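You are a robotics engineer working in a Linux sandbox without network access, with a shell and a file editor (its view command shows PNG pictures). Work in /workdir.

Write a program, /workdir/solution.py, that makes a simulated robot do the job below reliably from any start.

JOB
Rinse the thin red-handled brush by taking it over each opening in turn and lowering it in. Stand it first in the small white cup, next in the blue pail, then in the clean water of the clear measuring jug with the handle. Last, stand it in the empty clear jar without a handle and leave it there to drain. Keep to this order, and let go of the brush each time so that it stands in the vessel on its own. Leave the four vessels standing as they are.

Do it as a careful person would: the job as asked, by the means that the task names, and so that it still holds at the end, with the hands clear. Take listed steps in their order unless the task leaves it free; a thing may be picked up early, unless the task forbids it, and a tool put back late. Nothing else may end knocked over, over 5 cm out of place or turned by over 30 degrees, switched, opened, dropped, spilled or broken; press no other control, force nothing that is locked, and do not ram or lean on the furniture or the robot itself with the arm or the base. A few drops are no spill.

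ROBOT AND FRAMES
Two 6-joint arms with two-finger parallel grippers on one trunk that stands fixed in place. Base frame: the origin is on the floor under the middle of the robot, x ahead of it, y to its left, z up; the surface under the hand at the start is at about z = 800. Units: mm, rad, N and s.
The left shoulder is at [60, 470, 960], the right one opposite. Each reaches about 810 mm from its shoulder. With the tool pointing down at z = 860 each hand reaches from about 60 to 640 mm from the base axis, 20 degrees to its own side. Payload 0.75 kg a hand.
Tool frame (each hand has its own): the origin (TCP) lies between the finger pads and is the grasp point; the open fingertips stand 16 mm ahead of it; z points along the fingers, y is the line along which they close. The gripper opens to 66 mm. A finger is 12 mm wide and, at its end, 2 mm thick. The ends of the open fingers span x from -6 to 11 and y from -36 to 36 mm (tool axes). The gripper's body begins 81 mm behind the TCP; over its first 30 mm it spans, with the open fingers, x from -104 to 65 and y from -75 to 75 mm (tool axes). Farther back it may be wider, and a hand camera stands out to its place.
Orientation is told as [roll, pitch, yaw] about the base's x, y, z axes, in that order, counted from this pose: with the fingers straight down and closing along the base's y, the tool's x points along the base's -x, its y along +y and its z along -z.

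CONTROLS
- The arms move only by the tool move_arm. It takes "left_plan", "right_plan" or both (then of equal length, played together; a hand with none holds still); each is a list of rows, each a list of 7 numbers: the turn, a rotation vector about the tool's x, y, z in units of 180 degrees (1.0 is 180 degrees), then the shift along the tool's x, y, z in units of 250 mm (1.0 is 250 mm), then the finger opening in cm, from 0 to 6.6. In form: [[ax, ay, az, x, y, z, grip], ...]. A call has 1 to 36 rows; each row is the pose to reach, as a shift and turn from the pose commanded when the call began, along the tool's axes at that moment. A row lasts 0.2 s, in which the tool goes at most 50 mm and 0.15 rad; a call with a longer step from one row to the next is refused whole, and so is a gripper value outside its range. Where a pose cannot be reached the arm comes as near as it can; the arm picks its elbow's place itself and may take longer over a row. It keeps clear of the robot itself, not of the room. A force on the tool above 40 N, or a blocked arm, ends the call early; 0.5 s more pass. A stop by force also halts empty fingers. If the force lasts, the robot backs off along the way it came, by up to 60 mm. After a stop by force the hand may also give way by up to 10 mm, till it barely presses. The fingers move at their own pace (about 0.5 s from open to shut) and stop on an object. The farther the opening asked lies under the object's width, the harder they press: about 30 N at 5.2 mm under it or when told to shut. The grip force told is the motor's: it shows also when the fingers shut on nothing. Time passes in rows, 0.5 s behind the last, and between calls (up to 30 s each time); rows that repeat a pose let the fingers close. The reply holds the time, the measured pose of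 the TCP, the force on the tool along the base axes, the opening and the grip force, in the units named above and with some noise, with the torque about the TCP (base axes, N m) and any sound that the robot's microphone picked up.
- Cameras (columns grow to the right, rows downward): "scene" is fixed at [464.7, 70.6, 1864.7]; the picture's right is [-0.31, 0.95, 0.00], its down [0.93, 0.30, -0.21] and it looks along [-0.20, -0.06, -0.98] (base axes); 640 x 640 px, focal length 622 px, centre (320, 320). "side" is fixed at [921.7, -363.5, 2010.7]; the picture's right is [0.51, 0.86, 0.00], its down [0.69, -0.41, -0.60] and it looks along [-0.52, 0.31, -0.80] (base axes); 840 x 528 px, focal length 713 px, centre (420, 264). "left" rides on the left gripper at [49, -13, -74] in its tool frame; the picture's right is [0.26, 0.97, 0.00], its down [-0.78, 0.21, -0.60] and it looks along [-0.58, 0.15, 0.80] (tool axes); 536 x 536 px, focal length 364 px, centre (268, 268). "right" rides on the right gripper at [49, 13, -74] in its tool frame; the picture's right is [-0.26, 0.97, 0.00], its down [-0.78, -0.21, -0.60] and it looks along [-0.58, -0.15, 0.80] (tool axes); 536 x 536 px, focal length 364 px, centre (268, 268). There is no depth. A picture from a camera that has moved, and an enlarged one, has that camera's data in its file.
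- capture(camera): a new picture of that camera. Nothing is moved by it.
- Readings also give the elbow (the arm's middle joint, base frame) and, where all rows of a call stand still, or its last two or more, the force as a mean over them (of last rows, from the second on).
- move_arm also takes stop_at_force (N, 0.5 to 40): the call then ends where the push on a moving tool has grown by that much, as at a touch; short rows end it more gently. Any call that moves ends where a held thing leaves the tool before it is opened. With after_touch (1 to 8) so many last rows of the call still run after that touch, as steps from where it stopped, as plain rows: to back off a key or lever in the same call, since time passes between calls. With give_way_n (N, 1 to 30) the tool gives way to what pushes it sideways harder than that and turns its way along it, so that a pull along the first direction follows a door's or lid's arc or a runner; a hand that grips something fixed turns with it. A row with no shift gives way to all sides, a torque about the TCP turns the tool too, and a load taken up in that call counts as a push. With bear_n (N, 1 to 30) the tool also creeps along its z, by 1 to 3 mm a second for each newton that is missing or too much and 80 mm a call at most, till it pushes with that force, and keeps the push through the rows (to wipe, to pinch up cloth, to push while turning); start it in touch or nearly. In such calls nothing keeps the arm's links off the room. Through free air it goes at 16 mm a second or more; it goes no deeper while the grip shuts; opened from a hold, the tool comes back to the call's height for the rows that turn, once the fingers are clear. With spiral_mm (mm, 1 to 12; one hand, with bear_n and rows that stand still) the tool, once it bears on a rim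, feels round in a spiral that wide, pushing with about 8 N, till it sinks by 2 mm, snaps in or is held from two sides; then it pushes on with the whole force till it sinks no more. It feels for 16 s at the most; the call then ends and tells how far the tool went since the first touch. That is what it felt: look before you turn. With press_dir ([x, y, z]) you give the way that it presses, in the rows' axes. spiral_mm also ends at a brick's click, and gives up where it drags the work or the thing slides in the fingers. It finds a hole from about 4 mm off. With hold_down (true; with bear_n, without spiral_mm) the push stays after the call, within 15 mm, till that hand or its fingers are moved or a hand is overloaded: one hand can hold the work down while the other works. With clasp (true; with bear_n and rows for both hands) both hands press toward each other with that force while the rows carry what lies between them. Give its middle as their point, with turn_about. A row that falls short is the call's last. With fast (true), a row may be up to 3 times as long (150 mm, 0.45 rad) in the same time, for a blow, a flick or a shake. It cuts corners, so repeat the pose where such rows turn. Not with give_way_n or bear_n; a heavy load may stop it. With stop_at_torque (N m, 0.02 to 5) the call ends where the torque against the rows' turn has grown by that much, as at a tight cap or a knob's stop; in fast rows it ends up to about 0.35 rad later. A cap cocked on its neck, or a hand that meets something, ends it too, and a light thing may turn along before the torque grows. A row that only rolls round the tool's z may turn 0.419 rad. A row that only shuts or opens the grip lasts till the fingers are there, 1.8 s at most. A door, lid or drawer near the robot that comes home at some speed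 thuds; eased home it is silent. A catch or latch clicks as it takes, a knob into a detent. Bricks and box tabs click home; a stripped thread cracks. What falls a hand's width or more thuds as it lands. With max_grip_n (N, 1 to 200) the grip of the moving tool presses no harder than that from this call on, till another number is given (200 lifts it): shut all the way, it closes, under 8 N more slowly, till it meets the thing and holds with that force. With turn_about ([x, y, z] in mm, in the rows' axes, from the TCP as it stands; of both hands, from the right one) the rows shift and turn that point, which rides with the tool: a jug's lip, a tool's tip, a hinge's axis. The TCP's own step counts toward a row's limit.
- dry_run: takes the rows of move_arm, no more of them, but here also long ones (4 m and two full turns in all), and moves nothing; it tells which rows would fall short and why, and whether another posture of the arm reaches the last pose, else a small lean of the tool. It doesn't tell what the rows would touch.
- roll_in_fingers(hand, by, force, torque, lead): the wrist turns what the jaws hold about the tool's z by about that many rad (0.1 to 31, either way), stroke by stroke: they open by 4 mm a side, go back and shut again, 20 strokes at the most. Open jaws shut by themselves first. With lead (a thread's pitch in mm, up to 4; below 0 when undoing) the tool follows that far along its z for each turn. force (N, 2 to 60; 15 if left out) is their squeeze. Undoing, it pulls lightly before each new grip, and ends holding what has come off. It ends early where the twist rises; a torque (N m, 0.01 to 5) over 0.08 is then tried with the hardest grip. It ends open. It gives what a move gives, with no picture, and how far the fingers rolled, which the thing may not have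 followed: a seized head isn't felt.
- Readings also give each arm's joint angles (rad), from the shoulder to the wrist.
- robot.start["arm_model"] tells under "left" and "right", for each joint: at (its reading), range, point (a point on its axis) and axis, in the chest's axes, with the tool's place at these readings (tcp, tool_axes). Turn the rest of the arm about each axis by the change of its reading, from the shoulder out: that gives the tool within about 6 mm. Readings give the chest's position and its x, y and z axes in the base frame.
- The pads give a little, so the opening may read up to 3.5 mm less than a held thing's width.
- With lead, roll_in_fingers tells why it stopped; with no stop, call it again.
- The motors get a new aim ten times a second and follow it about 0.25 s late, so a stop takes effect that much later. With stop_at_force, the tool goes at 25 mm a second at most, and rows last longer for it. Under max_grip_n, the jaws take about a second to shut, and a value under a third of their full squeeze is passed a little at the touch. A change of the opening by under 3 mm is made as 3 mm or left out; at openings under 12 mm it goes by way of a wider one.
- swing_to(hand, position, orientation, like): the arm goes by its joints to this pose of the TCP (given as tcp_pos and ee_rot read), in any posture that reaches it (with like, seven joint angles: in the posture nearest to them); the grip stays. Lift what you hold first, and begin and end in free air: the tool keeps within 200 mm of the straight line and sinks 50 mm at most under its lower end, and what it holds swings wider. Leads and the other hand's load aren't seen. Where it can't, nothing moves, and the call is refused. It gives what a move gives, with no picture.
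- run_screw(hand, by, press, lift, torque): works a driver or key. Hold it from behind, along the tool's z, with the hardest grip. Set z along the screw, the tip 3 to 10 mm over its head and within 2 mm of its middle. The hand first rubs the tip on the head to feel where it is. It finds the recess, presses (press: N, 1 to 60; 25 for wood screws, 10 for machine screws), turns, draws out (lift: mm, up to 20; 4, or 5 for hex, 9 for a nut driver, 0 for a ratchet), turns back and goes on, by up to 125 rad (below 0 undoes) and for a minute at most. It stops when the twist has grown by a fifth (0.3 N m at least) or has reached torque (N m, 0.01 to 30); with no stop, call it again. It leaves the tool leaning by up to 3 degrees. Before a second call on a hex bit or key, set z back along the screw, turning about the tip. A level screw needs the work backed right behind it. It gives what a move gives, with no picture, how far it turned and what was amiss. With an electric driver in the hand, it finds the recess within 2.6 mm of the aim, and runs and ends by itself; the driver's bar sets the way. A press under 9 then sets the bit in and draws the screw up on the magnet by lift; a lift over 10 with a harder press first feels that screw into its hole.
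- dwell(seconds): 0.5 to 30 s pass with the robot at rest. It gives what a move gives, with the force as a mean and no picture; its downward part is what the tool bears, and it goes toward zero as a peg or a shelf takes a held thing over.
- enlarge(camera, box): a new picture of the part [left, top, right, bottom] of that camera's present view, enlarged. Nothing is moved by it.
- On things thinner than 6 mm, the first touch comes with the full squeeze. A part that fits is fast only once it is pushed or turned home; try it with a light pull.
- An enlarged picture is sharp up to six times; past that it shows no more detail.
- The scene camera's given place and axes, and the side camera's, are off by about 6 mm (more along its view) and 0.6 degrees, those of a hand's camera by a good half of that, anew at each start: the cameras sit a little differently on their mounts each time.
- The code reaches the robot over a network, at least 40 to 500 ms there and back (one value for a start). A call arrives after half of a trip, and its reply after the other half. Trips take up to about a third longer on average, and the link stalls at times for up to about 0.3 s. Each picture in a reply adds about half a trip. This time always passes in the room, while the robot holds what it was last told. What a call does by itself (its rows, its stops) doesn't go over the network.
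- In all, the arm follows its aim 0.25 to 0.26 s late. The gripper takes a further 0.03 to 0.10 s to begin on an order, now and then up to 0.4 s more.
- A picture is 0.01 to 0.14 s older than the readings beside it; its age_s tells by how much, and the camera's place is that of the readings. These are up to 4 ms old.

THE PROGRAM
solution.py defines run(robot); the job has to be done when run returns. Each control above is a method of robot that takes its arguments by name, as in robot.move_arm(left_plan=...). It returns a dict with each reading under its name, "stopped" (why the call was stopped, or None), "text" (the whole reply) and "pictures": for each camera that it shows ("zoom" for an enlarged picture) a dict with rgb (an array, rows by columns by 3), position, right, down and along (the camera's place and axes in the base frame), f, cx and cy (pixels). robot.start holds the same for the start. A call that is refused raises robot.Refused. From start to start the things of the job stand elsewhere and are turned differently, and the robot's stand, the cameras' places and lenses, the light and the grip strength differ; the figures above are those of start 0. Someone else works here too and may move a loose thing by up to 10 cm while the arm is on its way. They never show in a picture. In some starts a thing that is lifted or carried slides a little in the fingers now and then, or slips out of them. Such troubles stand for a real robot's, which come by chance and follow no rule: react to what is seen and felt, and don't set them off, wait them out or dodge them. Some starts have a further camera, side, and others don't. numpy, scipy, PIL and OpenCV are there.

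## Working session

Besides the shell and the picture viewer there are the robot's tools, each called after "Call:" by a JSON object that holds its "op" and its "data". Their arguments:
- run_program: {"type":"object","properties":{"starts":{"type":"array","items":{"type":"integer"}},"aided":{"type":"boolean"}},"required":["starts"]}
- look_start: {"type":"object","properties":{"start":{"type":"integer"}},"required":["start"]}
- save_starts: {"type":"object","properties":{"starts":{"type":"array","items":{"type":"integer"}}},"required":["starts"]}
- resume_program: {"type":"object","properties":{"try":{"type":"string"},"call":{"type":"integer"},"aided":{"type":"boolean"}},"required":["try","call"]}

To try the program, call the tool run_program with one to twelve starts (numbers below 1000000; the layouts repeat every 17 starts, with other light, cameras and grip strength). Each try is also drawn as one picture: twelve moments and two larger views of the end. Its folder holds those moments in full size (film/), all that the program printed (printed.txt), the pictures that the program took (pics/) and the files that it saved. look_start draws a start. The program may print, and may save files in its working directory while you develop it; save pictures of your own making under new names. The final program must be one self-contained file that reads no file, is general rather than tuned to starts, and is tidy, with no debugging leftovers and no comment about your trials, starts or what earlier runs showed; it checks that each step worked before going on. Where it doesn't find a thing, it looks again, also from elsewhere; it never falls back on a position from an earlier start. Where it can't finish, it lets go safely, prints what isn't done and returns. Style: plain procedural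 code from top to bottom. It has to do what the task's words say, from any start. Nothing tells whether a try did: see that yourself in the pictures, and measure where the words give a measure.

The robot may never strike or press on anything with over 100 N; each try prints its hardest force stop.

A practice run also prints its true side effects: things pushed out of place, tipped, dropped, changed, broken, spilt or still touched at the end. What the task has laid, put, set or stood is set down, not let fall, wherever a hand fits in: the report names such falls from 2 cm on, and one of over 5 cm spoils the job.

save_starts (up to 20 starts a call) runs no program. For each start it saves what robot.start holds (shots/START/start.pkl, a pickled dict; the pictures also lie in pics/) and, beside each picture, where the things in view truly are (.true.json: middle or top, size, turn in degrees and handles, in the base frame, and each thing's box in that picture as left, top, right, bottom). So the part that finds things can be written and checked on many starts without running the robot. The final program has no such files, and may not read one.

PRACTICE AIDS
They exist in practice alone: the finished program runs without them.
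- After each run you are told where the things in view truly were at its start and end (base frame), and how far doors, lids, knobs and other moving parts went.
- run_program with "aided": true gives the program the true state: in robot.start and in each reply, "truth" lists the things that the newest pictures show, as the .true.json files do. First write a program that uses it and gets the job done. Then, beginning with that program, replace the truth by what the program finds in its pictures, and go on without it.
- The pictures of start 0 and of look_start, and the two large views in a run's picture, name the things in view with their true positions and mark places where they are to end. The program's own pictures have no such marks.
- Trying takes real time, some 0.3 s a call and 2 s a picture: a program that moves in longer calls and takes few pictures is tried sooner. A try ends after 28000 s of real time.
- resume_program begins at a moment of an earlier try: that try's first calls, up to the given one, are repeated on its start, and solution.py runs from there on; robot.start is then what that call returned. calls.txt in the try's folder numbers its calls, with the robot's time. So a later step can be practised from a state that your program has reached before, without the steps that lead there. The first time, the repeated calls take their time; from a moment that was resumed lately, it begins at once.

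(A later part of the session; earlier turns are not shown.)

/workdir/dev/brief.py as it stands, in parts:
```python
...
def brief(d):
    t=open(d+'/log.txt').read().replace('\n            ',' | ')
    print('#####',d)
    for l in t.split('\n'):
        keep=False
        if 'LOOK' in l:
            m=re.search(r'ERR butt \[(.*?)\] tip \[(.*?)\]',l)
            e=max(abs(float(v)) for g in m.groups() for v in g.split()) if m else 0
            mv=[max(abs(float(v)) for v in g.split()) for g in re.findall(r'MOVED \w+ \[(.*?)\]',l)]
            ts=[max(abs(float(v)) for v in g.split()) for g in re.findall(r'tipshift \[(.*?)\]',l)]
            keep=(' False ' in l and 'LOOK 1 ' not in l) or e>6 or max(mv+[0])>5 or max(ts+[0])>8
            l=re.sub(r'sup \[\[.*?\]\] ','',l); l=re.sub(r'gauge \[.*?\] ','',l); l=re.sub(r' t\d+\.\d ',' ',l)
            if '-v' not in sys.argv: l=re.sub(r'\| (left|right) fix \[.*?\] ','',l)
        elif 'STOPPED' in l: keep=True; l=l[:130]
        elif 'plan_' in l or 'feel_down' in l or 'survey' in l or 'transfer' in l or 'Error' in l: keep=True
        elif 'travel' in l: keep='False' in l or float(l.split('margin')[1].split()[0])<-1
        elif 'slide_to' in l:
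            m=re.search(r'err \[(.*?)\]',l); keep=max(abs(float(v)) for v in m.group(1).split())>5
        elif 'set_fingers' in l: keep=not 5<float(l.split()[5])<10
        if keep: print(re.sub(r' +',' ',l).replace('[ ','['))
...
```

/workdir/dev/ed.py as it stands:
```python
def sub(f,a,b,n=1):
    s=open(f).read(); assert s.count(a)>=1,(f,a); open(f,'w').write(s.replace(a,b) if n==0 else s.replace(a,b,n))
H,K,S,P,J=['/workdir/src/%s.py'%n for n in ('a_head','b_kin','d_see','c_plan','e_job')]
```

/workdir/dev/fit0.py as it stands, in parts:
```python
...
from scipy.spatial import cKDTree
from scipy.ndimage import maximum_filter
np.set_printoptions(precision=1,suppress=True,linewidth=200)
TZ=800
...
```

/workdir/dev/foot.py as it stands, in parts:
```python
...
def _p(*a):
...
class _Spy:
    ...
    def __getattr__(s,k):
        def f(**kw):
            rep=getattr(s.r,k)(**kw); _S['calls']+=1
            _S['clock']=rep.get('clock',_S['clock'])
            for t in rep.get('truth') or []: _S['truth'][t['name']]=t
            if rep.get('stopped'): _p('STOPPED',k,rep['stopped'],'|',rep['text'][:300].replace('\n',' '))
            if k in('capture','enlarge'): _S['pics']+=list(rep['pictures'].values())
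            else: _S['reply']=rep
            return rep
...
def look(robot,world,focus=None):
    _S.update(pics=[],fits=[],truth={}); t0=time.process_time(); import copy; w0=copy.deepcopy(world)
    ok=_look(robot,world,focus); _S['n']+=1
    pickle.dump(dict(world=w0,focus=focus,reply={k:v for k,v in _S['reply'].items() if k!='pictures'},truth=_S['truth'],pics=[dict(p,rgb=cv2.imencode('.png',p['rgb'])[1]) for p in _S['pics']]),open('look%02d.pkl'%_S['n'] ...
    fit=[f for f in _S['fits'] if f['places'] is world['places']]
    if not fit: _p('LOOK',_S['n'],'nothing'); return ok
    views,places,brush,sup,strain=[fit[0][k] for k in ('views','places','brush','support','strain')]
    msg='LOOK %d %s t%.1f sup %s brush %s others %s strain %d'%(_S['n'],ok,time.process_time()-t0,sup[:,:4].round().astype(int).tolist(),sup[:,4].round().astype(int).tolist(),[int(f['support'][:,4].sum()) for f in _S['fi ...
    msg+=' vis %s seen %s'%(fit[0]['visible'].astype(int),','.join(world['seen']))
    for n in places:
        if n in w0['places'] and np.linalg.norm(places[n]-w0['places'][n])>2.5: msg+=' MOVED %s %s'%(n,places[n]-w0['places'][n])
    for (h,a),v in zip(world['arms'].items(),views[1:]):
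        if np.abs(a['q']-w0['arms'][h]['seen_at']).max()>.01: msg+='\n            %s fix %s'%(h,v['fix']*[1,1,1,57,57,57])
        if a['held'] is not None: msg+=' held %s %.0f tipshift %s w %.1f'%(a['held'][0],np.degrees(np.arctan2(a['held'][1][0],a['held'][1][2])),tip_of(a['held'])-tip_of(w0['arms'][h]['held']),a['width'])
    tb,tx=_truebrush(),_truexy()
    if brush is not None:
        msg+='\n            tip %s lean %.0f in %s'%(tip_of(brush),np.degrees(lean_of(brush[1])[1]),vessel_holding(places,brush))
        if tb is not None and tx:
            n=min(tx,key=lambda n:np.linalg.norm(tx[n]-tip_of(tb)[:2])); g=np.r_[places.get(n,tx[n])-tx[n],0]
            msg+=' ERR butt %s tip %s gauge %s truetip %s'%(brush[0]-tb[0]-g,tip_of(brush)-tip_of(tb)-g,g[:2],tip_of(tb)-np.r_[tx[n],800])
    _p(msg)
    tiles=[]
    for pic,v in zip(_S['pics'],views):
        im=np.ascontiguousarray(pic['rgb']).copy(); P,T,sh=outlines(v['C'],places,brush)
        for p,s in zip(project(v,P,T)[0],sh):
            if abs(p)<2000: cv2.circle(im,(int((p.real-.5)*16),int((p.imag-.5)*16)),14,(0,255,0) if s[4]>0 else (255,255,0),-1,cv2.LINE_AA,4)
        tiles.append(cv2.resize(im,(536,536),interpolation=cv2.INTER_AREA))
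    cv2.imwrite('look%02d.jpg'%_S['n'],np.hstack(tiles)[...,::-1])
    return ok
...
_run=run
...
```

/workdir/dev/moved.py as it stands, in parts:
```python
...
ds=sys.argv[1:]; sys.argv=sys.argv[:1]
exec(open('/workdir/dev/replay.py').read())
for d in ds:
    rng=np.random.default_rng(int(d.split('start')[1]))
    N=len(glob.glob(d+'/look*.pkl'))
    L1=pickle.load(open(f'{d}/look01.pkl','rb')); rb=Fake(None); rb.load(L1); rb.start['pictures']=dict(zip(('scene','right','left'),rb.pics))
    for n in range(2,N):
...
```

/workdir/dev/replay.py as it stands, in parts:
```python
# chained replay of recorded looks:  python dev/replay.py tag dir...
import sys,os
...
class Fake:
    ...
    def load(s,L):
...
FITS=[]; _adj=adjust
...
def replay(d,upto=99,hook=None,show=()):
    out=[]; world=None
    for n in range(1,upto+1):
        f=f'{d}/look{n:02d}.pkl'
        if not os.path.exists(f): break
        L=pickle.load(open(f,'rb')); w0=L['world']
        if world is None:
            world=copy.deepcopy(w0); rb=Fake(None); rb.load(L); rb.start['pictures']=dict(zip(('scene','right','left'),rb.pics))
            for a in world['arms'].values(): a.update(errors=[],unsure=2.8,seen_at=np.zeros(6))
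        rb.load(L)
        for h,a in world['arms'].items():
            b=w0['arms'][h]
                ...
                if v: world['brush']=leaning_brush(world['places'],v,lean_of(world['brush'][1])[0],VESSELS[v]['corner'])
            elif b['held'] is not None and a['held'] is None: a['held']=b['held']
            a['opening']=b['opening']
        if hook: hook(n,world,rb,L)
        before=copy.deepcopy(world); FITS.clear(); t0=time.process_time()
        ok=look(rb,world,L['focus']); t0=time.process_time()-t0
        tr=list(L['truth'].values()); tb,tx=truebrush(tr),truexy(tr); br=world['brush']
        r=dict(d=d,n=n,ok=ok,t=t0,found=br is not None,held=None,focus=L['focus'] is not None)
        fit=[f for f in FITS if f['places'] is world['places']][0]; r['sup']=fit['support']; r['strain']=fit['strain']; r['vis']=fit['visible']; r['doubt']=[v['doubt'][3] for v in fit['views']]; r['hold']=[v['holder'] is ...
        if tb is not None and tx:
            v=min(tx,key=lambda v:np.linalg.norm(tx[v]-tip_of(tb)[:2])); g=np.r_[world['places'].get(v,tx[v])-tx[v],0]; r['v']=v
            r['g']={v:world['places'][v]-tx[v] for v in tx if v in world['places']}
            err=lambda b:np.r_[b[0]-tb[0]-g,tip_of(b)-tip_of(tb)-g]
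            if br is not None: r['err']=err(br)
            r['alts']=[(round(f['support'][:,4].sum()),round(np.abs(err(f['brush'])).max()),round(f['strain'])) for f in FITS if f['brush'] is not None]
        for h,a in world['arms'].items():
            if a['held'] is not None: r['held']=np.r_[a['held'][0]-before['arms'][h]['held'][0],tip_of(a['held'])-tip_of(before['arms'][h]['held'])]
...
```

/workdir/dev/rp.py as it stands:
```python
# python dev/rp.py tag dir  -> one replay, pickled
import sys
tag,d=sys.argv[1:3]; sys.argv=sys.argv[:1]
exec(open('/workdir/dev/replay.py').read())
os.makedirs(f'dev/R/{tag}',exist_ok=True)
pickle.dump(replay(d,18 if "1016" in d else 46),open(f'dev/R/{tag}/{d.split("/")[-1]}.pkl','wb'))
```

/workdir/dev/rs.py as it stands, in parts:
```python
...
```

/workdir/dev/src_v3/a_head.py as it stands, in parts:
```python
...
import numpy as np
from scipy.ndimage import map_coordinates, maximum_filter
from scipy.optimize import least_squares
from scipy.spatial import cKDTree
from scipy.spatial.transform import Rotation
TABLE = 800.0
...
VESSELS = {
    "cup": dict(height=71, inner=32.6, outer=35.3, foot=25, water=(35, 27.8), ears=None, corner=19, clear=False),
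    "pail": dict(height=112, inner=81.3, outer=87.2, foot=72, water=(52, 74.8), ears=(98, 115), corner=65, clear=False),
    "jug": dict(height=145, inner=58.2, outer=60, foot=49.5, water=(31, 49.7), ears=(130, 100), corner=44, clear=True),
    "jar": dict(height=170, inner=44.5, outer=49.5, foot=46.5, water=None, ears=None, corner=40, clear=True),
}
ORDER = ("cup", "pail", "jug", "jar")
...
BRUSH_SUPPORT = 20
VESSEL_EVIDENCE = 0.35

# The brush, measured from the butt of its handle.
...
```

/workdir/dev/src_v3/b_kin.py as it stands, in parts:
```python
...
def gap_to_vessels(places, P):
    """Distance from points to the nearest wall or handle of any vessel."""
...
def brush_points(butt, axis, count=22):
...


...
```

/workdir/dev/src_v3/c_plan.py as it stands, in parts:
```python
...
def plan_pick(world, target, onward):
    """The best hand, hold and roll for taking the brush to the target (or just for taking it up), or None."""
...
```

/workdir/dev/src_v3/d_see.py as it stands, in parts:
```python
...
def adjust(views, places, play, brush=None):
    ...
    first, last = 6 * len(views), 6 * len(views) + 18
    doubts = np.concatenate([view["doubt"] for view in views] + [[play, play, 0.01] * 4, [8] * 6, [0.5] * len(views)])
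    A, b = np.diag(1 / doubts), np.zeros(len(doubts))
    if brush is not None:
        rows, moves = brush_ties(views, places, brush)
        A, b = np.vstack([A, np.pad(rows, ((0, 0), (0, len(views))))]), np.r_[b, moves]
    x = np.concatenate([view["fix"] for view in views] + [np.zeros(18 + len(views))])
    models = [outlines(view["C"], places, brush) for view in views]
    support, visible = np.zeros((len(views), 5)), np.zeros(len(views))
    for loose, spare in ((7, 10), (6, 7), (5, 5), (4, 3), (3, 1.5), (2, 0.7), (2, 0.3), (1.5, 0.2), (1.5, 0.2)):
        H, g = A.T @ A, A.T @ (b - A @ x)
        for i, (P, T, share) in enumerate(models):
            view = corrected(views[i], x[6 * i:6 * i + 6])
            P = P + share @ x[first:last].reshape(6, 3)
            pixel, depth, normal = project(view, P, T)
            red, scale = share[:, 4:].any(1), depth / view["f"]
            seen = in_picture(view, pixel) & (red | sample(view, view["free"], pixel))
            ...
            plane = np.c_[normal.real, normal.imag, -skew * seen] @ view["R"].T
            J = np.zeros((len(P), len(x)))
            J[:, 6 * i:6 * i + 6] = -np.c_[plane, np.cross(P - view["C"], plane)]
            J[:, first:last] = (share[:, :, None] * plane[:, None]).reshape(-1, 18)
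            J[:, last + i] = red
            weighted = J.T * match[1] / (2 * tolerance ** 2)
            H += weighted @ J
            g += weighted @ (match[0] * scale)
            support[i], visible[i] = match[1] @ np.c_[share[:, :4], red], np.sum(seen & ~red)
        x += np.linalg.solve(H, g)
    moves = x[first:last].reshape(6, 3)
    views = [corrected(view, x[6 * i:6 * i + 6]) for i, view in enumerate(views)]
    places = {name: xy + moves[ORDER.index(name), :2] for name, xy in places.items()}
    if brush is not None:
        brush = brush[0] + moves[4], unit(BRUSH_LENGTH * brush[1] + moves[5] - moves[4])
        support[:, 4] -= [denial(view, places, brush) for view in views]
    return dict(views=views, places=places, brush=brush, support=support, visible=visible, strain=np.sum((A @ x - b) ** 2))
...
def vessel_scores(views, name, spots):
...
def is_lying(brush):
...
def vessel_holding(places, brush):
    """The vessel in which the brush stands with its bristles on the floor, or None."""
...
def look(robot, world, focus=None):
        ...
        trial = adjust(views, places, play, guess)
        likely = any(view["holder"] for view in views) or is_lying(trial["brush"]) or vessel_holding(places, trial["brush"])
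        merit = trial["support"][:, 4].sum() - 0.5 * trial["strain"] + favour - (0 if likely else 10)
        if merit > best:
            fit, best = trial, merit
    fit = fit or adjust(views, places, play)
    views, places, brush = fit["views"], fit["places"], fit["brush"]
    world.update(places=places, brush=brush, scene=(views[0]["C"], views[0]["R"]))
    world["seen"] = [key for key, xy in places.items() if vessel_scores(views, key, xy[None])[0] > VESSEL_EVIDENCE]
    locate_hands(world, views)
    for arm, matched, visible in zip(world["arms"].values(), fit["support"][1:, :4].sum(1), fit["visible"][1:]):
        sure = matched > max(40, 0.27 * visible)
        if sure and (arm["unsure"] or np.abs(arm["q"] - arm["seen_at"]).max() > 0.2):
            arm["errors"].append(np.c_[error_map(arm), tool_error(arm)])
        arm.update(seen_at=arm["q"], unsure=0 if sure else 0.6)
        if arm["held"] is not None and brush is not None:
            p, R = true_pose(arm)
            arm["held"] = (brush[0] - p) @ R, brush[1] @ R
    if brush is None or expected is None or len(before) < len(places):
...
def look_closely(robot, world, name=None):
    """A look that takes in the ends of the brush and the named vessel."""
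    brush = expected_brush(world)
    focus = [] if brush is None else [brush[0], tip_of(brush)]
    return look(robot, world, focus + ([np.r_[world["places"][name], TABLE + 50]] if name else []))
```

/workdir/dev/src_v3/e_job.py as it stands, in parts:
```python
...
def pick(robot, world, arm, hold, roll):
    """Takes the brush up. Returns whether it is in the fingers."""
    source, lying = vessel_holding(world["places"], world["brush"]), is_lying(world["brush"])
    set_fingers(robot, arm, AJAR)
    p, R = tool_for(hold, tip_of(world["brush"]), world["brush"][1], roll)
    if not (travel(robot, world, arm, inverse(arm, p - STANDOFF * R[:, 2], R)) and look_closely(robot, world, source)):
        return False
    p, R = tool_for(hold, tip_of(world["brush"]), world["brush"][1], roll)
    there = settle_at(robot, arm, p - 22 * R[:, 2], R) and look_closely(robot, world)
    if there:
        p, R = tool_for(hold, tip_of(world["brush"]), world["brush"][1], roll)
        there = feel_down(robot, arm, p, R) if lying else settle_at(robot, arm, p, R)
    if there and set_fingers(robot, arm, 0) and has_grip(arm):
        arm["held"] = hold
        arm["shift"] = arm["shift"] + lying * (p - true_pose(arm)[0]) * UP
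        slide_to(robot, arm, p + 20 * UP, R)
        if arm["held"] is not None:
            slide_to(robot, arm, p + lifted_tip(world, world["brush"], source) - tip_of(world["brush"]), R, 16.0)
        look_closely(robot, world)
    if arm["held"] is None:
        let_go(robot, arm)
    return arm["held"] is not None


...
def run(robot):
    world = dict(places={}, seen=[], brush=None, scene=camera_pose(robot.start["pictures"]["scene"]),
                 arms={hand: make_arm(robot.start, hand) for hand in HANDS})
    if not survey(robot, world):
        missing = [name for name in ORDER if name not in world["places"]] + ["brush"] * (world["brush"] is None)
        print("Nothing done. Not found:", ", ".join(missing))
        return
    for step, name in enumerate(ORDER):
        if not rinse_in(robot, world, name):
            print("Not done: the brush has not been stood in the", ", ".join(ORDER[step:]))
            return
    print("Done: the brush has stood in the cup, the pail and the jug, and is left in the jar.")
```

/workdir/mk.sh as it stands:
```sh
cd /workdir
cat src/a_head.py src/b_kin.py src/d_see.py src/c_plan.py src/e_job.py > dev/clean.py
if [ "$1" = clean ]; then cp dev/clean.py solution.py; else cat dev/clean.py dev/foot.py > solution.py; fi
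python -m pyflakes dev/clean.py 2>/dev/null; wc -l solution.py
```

```bash
cd /workdir; python - <<'E'
exec(open('dev/ed.py').read())
sub(S,"support, visible = np.zeros((len(views), 5)), np.zeros(len(views))","support, visible = np.zeros((len(views), 5)), np.zeros((len(views), 4))")
sub(S,"np.sum(seen & ~red)","seen @ share[:, :4]")
sub(S,'fit["visible"][1:]):','fit["visible"][1:].sum(1)):')
sub('dev/foot.py',"fit[0]['visible'].astype(int)","fit[0]['visible'].sum(1).astype(int)")
sub('dev/replay.py',"r['vis']=fit['visible']","r['vis']=fit['visible'].sum(1)")
E
cat > dev/evid.py <<'E'
import sys
ds=sys.argv[1:]; sys.argv=sys.argv[:1]
exec(open('/workdir/dev/replay.py').read())
_fv=find_vessels
for d in ds:
    rng=np.random.default_rng(int(d.split('start')[1])); out=[]
    N=len(glob.glob(d+'/look*.pkl'))
    L1=pickle.load(open(f'{d}/look01.pkl','rb')); rb=Fake(None); rb.load(L1); rb.start['pictures']=dict(zip(('scene','right','left'),rb.pics))
    for n in range(2,N+1):
        L=pickle.load(open(f'{d}/look{n:02d}.pkl','rb'))
        w=copy.deepcopy(L['world']); rb.load(L)
        held=any(a['held'] is not None for a in w['arms'].values())
        src=None if held else vessel_holding(w['places'],w['brush'])
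        if held and L['focus'] and len(L['focus'])==3: what=min(w['places'],key=lambda k:np.linalg.norm(w['places'][k]-L['focus'][2][:2]))
        else: what=src
        FITS.clear(); ok=look(rb,w,L['focus'])
        fit=[f for f in FITS if f['places'] is w['places']][0]
        r=dict(d=d,n=n,what=what,held=held,sup=fit['support'][:,:4],vis=fit['visible'],ev={k:vessel_scores(fit['views'],k,xy[None])[0] for k,xy in w['places'].items()},off=[])
        for _ in range(3) if what else ():
            for _ in range(50):
                a=rng.uniform(0,7); v=rng.uniform(18,100)*np.array([np.cos(a),np.sin(a)])
                if all(np.linalg.norm(w['places'][what]+v-xy)>VESSELS[what]['outer']+VESSELS[k]['outer'] for k,xy in w['places'].items() if k!=what): break
            f=_adj(fit['views'],{**w['places'],what:w['places'][what]+v},2.0); i=ORDER.index(what)
            r['off'].append((v,f['support'][:,i],f['visible'][:,i],vessel_scores(f['views'],what,f['places'][what][None])[0]))
        out.append(r)
    pickle.dump(out,open('/workdir/dev/R/evid_%s.pkl'%d.split('start')[1],'wb'))
E
(ls -d runs/011* | head -8 | timeout 570 xargs -P2 -n1 python dev/evid.py); ls dev/R/evid*
```

```text
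dev/R/evid_2000.pkl
dev/R/evid_2001.pkl
dev/R/evid_2002.pkl
dev/R/evid_2003.pkl
dev/R/evid_2004.pkl
dev/R/evid_2005.pkl
dev/R/evid_2006.pkl
dev/R/evid_2007.pkl
```

```bash
cd /workdir; (ls -d runs/011* | tail -4 | timeout 570 xargs -P2 -n1 python dev/evid.py); python - <<'E'
import pickle,glob,numpy as np
np.set_printoptions(precision=2,suppress=True,linewidth=200)
O=('cup','pail','jug','jar')
R=sum([pickle.load(open(f,'rb')) for f in sorted(glob.glob('/workdir/dev/R/evid_*.pkl'))],[])
for i,k in enumerate(O):
    T=[r for r in R if r['what']==k]
    ratio=lambda s,v:s.sum()/(v.sum()+1e-9)
    a=np.array([ratio(r['sup'][:,i],r['vis'][:,i]) for r in T]); b=np.array([ratio(s,v) for r in T for _,s,v,e in r['off']])
    print(k,len(T),'true',np.percentile(a,[0,2,5,10,25,50]),'off',np.percentile(b,[50,75,90,95,98,100]),'vis',np.percentile([r['vis'][:,i].sum() for r in T],[0,5,25,50]))
    a=np.array([r['ev'][k] for r in T]); b=np.array([e for r in T for _,s,v,e in r['off']])
    print('   ev true',np.percentile(a,[0,2,5,10,25,50]),'off',np.percentile(b,[50,75,90,95,98,100]))
    A=[r for r in R if r['vis'][:,i].sum()>60]
    print('   all',np.percentile([ratio(r['sup'][:,i],r['vis'][:,i]) for r in A],[0,1,2,5,10,25,50]))
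E
```

```text
cup 85 true [0.25 0.3  0.37 0.4  0.46 0.51] off [0.04 0.06 0.09 0.1  0.13 0.16] vis [ 31.  67. 111. 154.]
   ev true [0.13 0.2  0.28 0.38 0.51 0.67] off [0.03 0.06 0.11 0.14 0.19 0.25]
   all [0.23 0.32 0.33 0.37 0.4  0.45 0.51]
pail 87 true [0.37 0.39 0.4  0.42 0.48 0.53] off [0.07 0.1  0.14 0.16 0.18 0.23] vis [295.  377.9 469.  541. ]
   ev true [0.56 0.64 0.69 0.77 0.95 1.09] off [0.07 0.17 0.35 0.53 0.55 1.  ]
   all [0.3  0.37 0.38 0.4  0.42 0.47 0.52]
jug 90 true [0.25 0.28 0.29 0.31 0.34 0.37] off [0.05 0.06 0.08 0.1  0.12 0.23] vis [176.   278.65 411.   509.  ]
   ev true [0.36 0.45 0.49 0.58 0.76 0.89] off [0.06 0.1  0.16 0.23 0.27 0.35]
   all [0.18 0.23 0.25 0.28 0.31 0.34 0.37]
jar 61 true [0.25 0.26 0.28 0.3  0.32 0.34] off [0.06 0.08 0.1  0.11 0.14 0.21] vis [159. 240. 368. 444.]
   ev true [0.34 0.47 0.7  0.74 1.04 1.16] off [0.01 0.06 0.12 0.15 0.25 0.33]
   all [0.2  0.26 0.27 0.28 0.3  0.33 0.35]
```

```bash
cd /workdir; python - <<'E'
exec(open('dev/ed.py').read())
sub(S,'''    world["seen"] = [key for key, xy in places.items() if vessel_scores(views, key, xy[None])[0] > VESSEL_EVIDENCE]
''','''    evidence = list(zip(ORDER, fit["support"].sum(0), fit["visible"].sum(0)))
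    world["seen"] = [name for name, matched, visible in evidence if matched > max(15, 0.18 * visible)]
    world["gone"] = [name for name, matched, visible in evidence if matched < 0.15 * visible - 3]
''')
sub(S,'''    """A look that takes in the ends of the brush and the named vessel."""''','''    """A look that takes in the ends of the brush and the named vessel, which must not be gone from its place."""''')
sub(S,'''    return look(robot, world, focus + ([np.r_[world["places"][name], TABLE + 50]] if name else []))''',
'''    focus += [np.r_[world["places"][name], TABLE + 50]] if name else []
    return look(robot, world, focus) and name not in world["gone"]''')
sub(H,"VESSEL_EVIDENCE = 0.35\n","")
sub(H,"from scipy.ndimage import map_coordinates, maximum_filter\nfrom scipy.optimize import least_squares\n","from scipy.ndimage import maximum_filter\n")
sub(J,"R[:, 2], R) and look_closely(robot, world)\n","R[:, 2], R) and look_closely(robot, world, source)\n")
sub(J,"seen=[], brush=None","seen=[], gone=[], brush=None")
sub('dev/replay.py',"r['doubt']=","r['visv']=fit['visible']; r['doubt']=")
sub('dev/foot.py',"','.join(world['seen']))","','.join(world['seen'])+' GONE'*len(world['gone'])+','.join(world['gone']))")
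E
grep -n "map_coordinates\|least_squares" src/*; sh mk.sh; (ls -d runs/009* runs/010* | nohup xargs -P2 -n1 python dev/rp.py g1 > dev/g1.log 2>&1 &) ; sleep 5; cat dev/g1.log
```

```text
1211 solution.py
```

```bash
cd /workdir; sed -n '/cup True/,/pail True/p' runs/011_start2003/log.txt | cut -c1-220; sed -n '1,/cup True/p' runs/011_start2008/log.txt | tail -32 | cut -c1-220
```

```text
 64 144.7 transfer =========== cup True t37.9
 64 144.7 plan_pick pail: right station 75 angle 55 roll 180 t2.1
 65 160.0 travel left True q [ 0.4  0.   1.3 -0.6  1.9  1.7] err [-1.  -0.4  1.2] margin 156 
 69 161.6 LOOK 10 True t3.3 sup [[35, 225, 113, 89], [25, 0, 0, 0], [25, 110, 58, 52]] brush [43, 36, 25] others [101, 104] strain 4 vis [910  40 801] seen pail,jar,cup,jug
            left fix [ 1.   1.2 -0.4 -0.4  0.6  0.1]
            tip [ 438.  -179.1  802.3] lean 35 in cup
 71 171.2 travel right True q [ 0.6  0.4  1.3 -0.3  1.3  1.3] err [-2.  -0.1 -0.8] margin 5 
 75 172.7 LOOK 11 True t4.0 sup [[0, 241, 0, 0], [21, 0, 0, 0], [27, 124, 0, 31]] brush [0, 44, 32] others [75, 76] strain 4 vis [307  28 423] seen pail,cup
            right fix [ 2.1  0.6 -1.4 -0.2 -0.1  0.6]
            tip [ 438.4 -181.7  803. ] lean 35 in cup
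 76 181.5 slide_to True err [ 1.5 -0.8  1.4] 0.5 deg F [2. 2. 6.] 
 77 183.2 slide_to True err [-1.8  0.7 -1.9] 0.5 deg F [-4. -4.  0.] 
 78 185.0 slide_to True err [-0.3  1.4  0.8] 0.3 deg F [-14. -12.  -3.] 
 82 186.4 LOOK 12 True t4.0 sup [[0, 239, 0, 0], [19, 0, 0, 0], [27, 133, 0, 29]] brush [0, 44, 21] others [-7, -34, 64, -7] strain 1 vis [307  28 425] seen pail,cup
            right fix [ 1.1  0.4 -0.4 -0.1 -0.   0.3]
            tip [ 438.9 -182.4  803. ] lean 35 in cup
 83 194.9 slide_to True err [ 1.2 -1.2  0.1] 0.6 deg F [1. 0. 5.] 
 84 196.8 slide_to True err [-1.4 -1.1 -2.9] 0.7 deg F [-13. -11.  -2.] 
 85 198.7 slide_to True err [-1.2 -0.5 -2. ] 0.5 deg F [ 4.  5. -5.] 
 86 200.0 set_fingers right True 8.2 F [4. 5. 0.] 
 87 202.0 slide_to True err [-0.6 -0.1 -1.9] 0.2 deg F [-1.  0. -9.] 
 88 204.8 slide_to True err [-0.5  0.3  0.5] 0.3 deg F [-19. -12.  -9.] 
 92 206.2 LOOK 13 True t3.2 sup [[14, 239, 0, 48], [0, 0, 0, 0], [25, 106, 0, 16]] brush [0, 37, 25] others [58] strain 3 vis [433   0 351] seen pail,jar,cup
            right fix [ 0.9 -0.2  0.8 -0.1  0.   0.1] held [-60.   -0.5 -37.6] 55 tipshift [-1.  -0.3 -2.4] w 8.2
            tip [ 455.8 -192.8  914. ] lean 36 in None
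 92 206.2 plan_stance pail: [180.   6. 165.] 
 94 220.2 travel right True q [ 1.   0.5  0.9  0.2  1.5 -2. ] err [-0.2 -1.   2.9] margin 10 
 98 221.8 LOOK 14 True t3.1 sup [[14, 169, 83, 29], [0, 37, 15, 62], [27, 138, 22, 52]] brush [18, 43, 19] others [62] strain 8 vis [527 248 606] seen pail,jar,cup,jug
            right fix [-0.1  4.5 -0.3 -1.6 -0.9  0.8] held [-50.9   0.3 -34.7] 53 tipshift [ 3.5 -1.  10.4] w 8.2
            tip [429.8   3.9 939.9] lean 50 in None
 99 229.2 slide_to True err [ 0.4 -0.4  0.1] 0.4 deg F [ 2.  3. -8.] 
100 234.4 slide_to True err [-1.1  1.2 -3.2] 0.7 deg F [2. 4. 5.] 
104 235.9 LOOK 15 True t3.2 sup [[57, 119, 53, 56], [0, 41, 0, 4], [24, 89, 40, 58]] brush [7, 39, 22] others [69] strain 6 vis [468  70 572] seen pail,jar,cup,jug MOVED cup [0.4 2.8]
            right fix [-0.4  0.2 -0.4  0.2  0.1  0.2] held [-50.2   0.4 -35. ] 53 tipshift [ 1.   0.1 -0.7] w 8.2
            tip [470.5   0.8 823.9] lean 50 in None
105 243.1 slide_to True err [-0.2  0.3  0.3] 0.4 deg F [ -9. -12.   1.] 
109 244.6 LOOK 16 True t4.5 sup [[61, 106, 47, 60], [0, 30, 0, 0], [10, 79, 43, 61]] brush [10, 39, 9] others [51] strain 1 vis [441  59 512] seen pail,jar,cup,jug
            right fix [0.  0.2 0.3 0.1 0.  0. ] held [-53.4   0.6 -33.1] 56 tipshift [ 3.8 -0.3 -7.7] w 8.2
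            tip [485.7  -1.  809.8] lean 53 in pail
110 252.9 slide_to True err [-0.6  0.9  0.6] 0.4 deg F [-16. -19.  -1.] 
114 254.4 LOOK 17 True t3.9 sup [[62, 101, 47, 65], [0, 28, 0, 0], [3, 81, 44, 55]] brush [7, 37, 8] others [46] strain 1 vis [434  54 494] seen pail,jar,cup,jug
            right fix [ 1.  -0.2  0.2  0.2  0.2  0. ] held [-58.9   1.  -28.6] 61 tipshift [  3.7  -0.8 -10.7] w 8.2
            tip [485.8  -0.9 812.1] lean 54 in pail
115 262.4 slide_to True err [-1.1  0.4  2.1] 0.8 deg F [-17. -18.   0.] 
119 263.8 LOOK 18 True t4.4 sup [[62, 85, 48, 66], [0, 30, 0, 0], [2, 82, 42, 57]] brush [0, 31, 9] others [42] strain 1 vis [424  53 502] seen pail,jar,cup,jug
            right fix [-0.3  0.3 -0.2  0.2 -0.1 -0.1] held [-59.8   1.4 -27.1] 62 tipshift [ 0.5 -0.9 -0.9] w 8.2
            tip [481.1   2.7 804.6] lean 51 in pail
121 274.4 slide_to True err [ 1.4 -0.6 -0. ] 0.2 deg F [-0. -0. -9.] 
126 278.8 LOOK 19 True t3.8 sup [[67, 47, 46, 69], [0, 63, 5, 12], [22, 111, 49, 55]] brush [0, 43, 11] others [-24, 21, 54, -24] strain 6 vis [376 157 636] seen pail,jar,cup,jug
            right fix [ 0.9  2.3  2.6 -0.6  0.3 -0.3]
            tip [487.7   2.8 802.6] lean 52 in pail
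126 278.8 transfer =========== pail True t46.4
            tip [ 289.1 -140.2  918.4] lean 91 in None
 39  85.7 plan_stance cup: [330.   6. 195.] 
 40  94.7 travel right True q [ 0.9  0.1  1.9 -1.   1.   1.8] err [-0.8 -0.3 -2.3] margin 0 
 44  96.0 LOOK 6 True t3.1 sup [[4, 223, 0, 0], [0, 0, 0, 0], [30, 127, 14, 15]] brush [27, 27, 33] others [78] strain 10 vis [316   0 421] seen pail
            right fix [-3.5  4.2  2.3 -0.6  0.2  1. ] held [-93.8  -1.2  -0.6] 82 tipshift [ 0.3  1.1 -5.4] w 8.7
            tip [ 385.8 -187.5  915.6] lean 27 in None
 46 108.4 travel right True q [-0.4  0.1  1.3  0.6  2.  -1.8] err [-0.  -0.6 -1.6] margin 2 
 47 111.2 travel left True q [ 0.3  0.   1.3 -0.5  1.9  1.7] err [0.6 0.4 0.1] margin 167 
 51 112.4 LOOK 7 True t2.5 sup [[68, 216, 133, 62], [49, 9, 0, 6], [6, 156, 108, 40]] brush [0, 39, 38] others [75] strain 4 vis [946 160 792] seen jug,pail,cup,jar
            right fix [ 0.3  1.1 -0.7 -0.2 -1.4  0.9] held [-93.6  -1.3  -0.8] 83 tipshift [ 0.5  0.4 -2. ] w 8.7
            left fix [ 0.6  1.8  0.4 -0.4 -0.5 -0.1]
            tip [ 393.9 -591.9 1066.3] lean 51 in None
 51 112.4 survey True t2.6
 51 112.4 plan_stance cup: [165.   6. 165.] 
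 52 120.0 travel right True q [ 0.4  0.4  1.4  0.9  1.8 -2.3] err [ 0.3  1.2 -0.3] margin 2 
 56 121.2 LOOK 8 True t3.3 sup [[56, 176, 0, 0], [0, 18, 0, 53], [7, 99, 68, 19]] brush [32, 30, 45] others [67] strain 12 vis [311 181 537] seen pail,cup,jar
            right fix [-4.   4.7 -1.9 -0.6  0.6 -0.7] held [-95.3  -1.1   0.6] 82 tipshift [-2.1 -1.   4.7] w 8.7
            tip [ 380.3 -178.1  905.3] lean 26 in None
 57 127.5 slide_to True err [ 0.8 -1.1 -1.4] 0.5 deg F [-15.  -5.  -3.] 
 58 130.9 slide_to True err [-0.9  0.5 -0. ] 0.3 deg F [2. 1. 5.] 
 62 132.3 LOOK 9 True t3.5 sup [[42, 178, 0, 0], [4, 34, 0, 21], [11, 113, 59, 21]] brush [34, 31, 42] others [105] strain 5 vis [302 200 540] seen pail,cup,jar
            right fix [-0.1  0.3 -0.  -0.5 -0.1  0.2] held [-95.9  -0.6  -0.3] 81 tipshift [-0.8 -0.8  0.4] w 8.7
            tip [ 396.3 -189.4  827.2] lean 27 in None
 63 139.3 slide_to True err [-1.5  0.7  1.8] 0.5 deg F [-4. -0.  7.] 
 67 140.5 LOOK 10 True t3.3 sup [[23, 178, 0, 0], [12, 45, 0, 11], [4, 99, 76, 27]] brush [33, 32, 32] others [96] strain 6 vis [273 136 545] seen pail,cup
            right fix [-0.4  0.1 -0.7 -0.2 -0.1 -0. ] held [-95.8  -0.2   2.8] 83 tipshift [ 0.8 -0.7 -2.2] w 8.7
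            tip [ 401.4 -190.1  803.7] lean 29 in cup
 69 148.4 slide_to True err [-0.1  0.5 -1.2] 0.2 deg F [-18.  -4.  -1.] 
 74 152.4 LOOK 11 True t3.5 sup [[74, 205, 0, 0], [15, 46, 0, 2], [8, 116, 81, 28]] brush [43, 45, 26] others [117, 116] strain 6 vis [379 159 589] seen pail,cup
            right fix [ 0.2  1.9  0.3 -0.2  0.3 -0.3]
            tip [ 410.6 -190.9  803.4] lean 36 in cup
 74 152.4 transfer =========== cup True t45.8
```

```bash
cd /workdir; cat > dev/stress.py <<'E'


# ======== dev stress: the harness opens the fingers mid-carry, or puts the belief about a thing off
_STRESS='MODE'
_R={}
class _Drop:
    def __init__(s,r): s.r=r; s.start=r.start; s.Refused=r.Refused; s.n=0; s.w={'left':66,'right':66}
    def __getattr__(s,k):
        def f(**kw):
            if k=='move_arm':
                key,rows=list(kw.items())[0]; h=key[:-5]
                if rows[0][6]==0 and len(rows)>5 and 1.5<s.w[h]<13:
                    s.n+=1
                    if s.n in _R['drops']:
                        m=max(2,int(len(rows)*_R['rng'].uniform(.2,.9)))
                        s.r.move_arm(**{key:rows[:m]}); s.r.move_arm(**{key:[[0]*6+[1.6]]*3}); rep=s.r.move_arm(**{key:[[0]*7]})
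                        _p('HARNESS DROP at held move',s.n,'tcp',rep[h+'_tcp_pos']); s.w[h]=rep[h+'_gripper_width']
                        return dict(rep,stopped='harness drop')
            rep=getattr(s.r,k)(**kw)
            for h in s.w: s.w[h]=rep.get(h+'_gripper_width',s.w[h])
            return rep
        return f
def _shove(world,what):
    rng=_R['rng']; src=vessel_holding(world['places'],world['brush']) if all(a['held'] is None for a in world['arms'].values()) else 'hand'
    what=what or src or 'brush'
    for _ in range(200):
        a=rng.uniform(0,7); v=rng.uniform(25,100)*np.array([np.cos(a),np.sin(a)])
        if what=='brush':
            if gap_to_vessels(world['places'],brush_points(world['brush'][0]+np.r_[v,0],world['brush'][1])).min()>25 and world['brush'][0][0]+v[0]>230: break
        elif world['places'][what][0]+v[0]>260 and all(np.linalg.norm(world['places'][what]+v-xy)>VESSELS[what]['outer']+VESSELS[k]['outer']+10 for k,xy in world['places'].items() if k!=what): break
    if what!='brush': world['places']={**world['places'],what:world['places'][what]+v}
    if what in('brush',src): world['brush']=world['brush'][0]+np.r_[v,0],world['brush'][1]
    _p('HARNESS SHOVE',what,v)
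_pick,_stand,_lower=pick,stand,lower
def _tick(world,what):
    _R['n']+=1
    if _R['n'] in _R['shoves']: _shove(world,what); return True
def pick(robot,world,arm,hold,roll):
    if _tick(world,None):
        t=ORDER[min(3,ORDER.index(vessel_holding(world['places'],world['brush']))+1)] if not is_lying(world['brush']) else 'cup'
        plan=plan_pick(world,t,0)
        if not plan or plan[0] is not arm: return look(robot,world) and False
        arm,hold,roll=plan
    return _pick(robot,world,arm,hold,roll)
def stand(robot,world,arm,name,onward):
    _tick(world,name); return _stand(robot,world,arm,name,onward)
def run(robot):
    rng=np.random.default_rng(int(abs(robot.start['left_tcp_pos'][0])*10+abs(robot.start['right_tcp_pos'][2])*1000))
    _R.update(rng=rng,n=0,drops=[],shoves=[])
    if _STRESS=='drop': a=int(rng.integers(1,22)); _R['drops']=[a,a+int(rng.integers(8,22))]
    else: _R['shoves']=sorted(rng.choice(np.arange(1,11),3,replace=False))
    _p('HARNESS',_R['drops'],_R['shoves'])
    try: _run(_Spy(_Drop(robot)))
    except Exception: _p(traceback.format_exc()); raise
E
cat > mk.sh <<'E'
cd /workdir
cat src/a_head.py src/b_kin.py src/d_see.py src/c_plan.py src/e_job.py > dev/clean.py
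if [ "$1" = clean ]; then cp dev/clean.py solution.py; else cat dev/clean.py dev/foot.py > solution.py; fi
if [ "$1" = drop ] || [ "$1" = shove ]; then sed "s/'MODE'/'$1'/" dev/stress.py >> solution.py; fi
python -m pyflakes dev/clean.py 2>/dev/null; wc -l solution.py
E
sed -i "s/elif 'plan_' in l or/elif 'HARNESS' in l or 'plan_' in l or/" dev/brief.py
sleep 560; ls dev/R/g1 | wc -l; cat dev/g1.log
```

```text
15
```

```bash
cd /workdir; ls dev/R/g1 | wc -l; cat dev/g1.log; pgrep -af rp.py; cat mk.sh; wc -l dev/stress.py; grep -n "gone" src/*.py | cut -c1-160
```

```text
20
cd /workdir
cat src/a_head.py src/b_kin.py src/d_see.py src/c_plan.py src/e_job.py > dev/clean.py
if [ "$1" = clean ]; then cp dev/clean.py solution.py; else cat dev/clean.py dev/foot.py > solution.py; fi
if [ "$1" = drop ] || [ "$1" = shove ]; then sed "s/'MODE'/'$1'/" dev/stress.py >> solution.py; fi
python -m pyflakes dev/clean.py 2>/dev/null; wc -l solution.py
54 dev/stress.py
src/d_see.py:475:    world["gone"] = [name for name, matched, visible in evidence if matched < 0.15 * visible - 3]
src/d_see.py:492:    """A look that takes in the ends of the brush and the named vessel, which must not be gone from its place."""
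src/d_see.py:496:    return look(robot, world, focus) and name not in world["gone"]
src/e_job.py:148:    world = dict(places={}, seen=[], gone=[], brush=None, scene=camera_pose(robot.start["pictures"]["scene"]),
```

```bash
cd /workdir; timeout 200 python dev/rs.py g1 q; python - <<'E'
import pickle,glob,numpy as np
np.set_printoptions(precision=2,suppress=True,linewidth=200)
O=('cup','pail','jug','jar')
R=sum([pickle.load(open(f,'rb')) for f in sorted(glob.glob('/workdir/dev/R/g1/*.pkl'))],[])
for i,k in enumerate(O):
    A=[r for r in R if r['visv'][:,i].sum()>40]
    print(k,len(A),np.percentile([r['sup'][:,i].sum()/r['visv'][:,i].sum() for r in A],[0,1,2,5,10,25,50]))
    for r in A:
        m,v=r['sup'][:,i].sum(),r['visv'][:,i].sum()
        if m<.19*v: print('  ',r['d'],r['n'],r.get('v'),r['focus'],r['sup'][:,i].round(),r['visv'][:,i],'%.2f'%(m/v),r.get('g',{}).get(k))
E
```

```text
662 notfound 0 notok 26 rms [1.42 1.97 3.99 1.66 1.99 3.56] mean [-0.29  0.07 -1.91  0.68 -0.24  0.02] pct [ 3.05  4.11  5.63  7.74 13.35 47.6 ] t 2.3
share pct [0.04 0.25 0.28 0.32 0.35 0.38 0.48] n 1156 of 1284
fix 154 [2.57 5.3  7.25 8.31] [0.59 1.24 1.63 2.05]
cup 502 [0.2  0.27 0.29 0.34 0.37 0.42 0.49]
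pail 662 [0.3  0.38 0.39 0.42 0.44 0.48 0.51]
jug 531 [0.08 0.22 0.25 0.28 0.3  0.33 0.36]
   runs/009_start7 4 cup True [ 0. 55.  0.] [  0. 293.   0.] 0.19 [-2.98  4.16]
   runs/009_start7 18 pail True [0. 6. 0.] [ 2. 77.  0.] 0.08 [-2.29  0.83]
   runs/010_start1016 4 cup True [0. 7. 0.] [ 0. 48.  0.] 0.15 [-10.02   1.16]
jar 593 [0.16 0.26 0.27 0.29 0.3  0.33 0.36]
   runs/010_start1026 3 pail True [ 0.  8. 26.] [  2. 143.  59.] 0.16 [0.31 3.99]
```

```bash
cd /workdir; sh mk.sh drop; python -c "import ast;ast.parse(open('solution.py').read())"
```

```text
1265 solution.py
```

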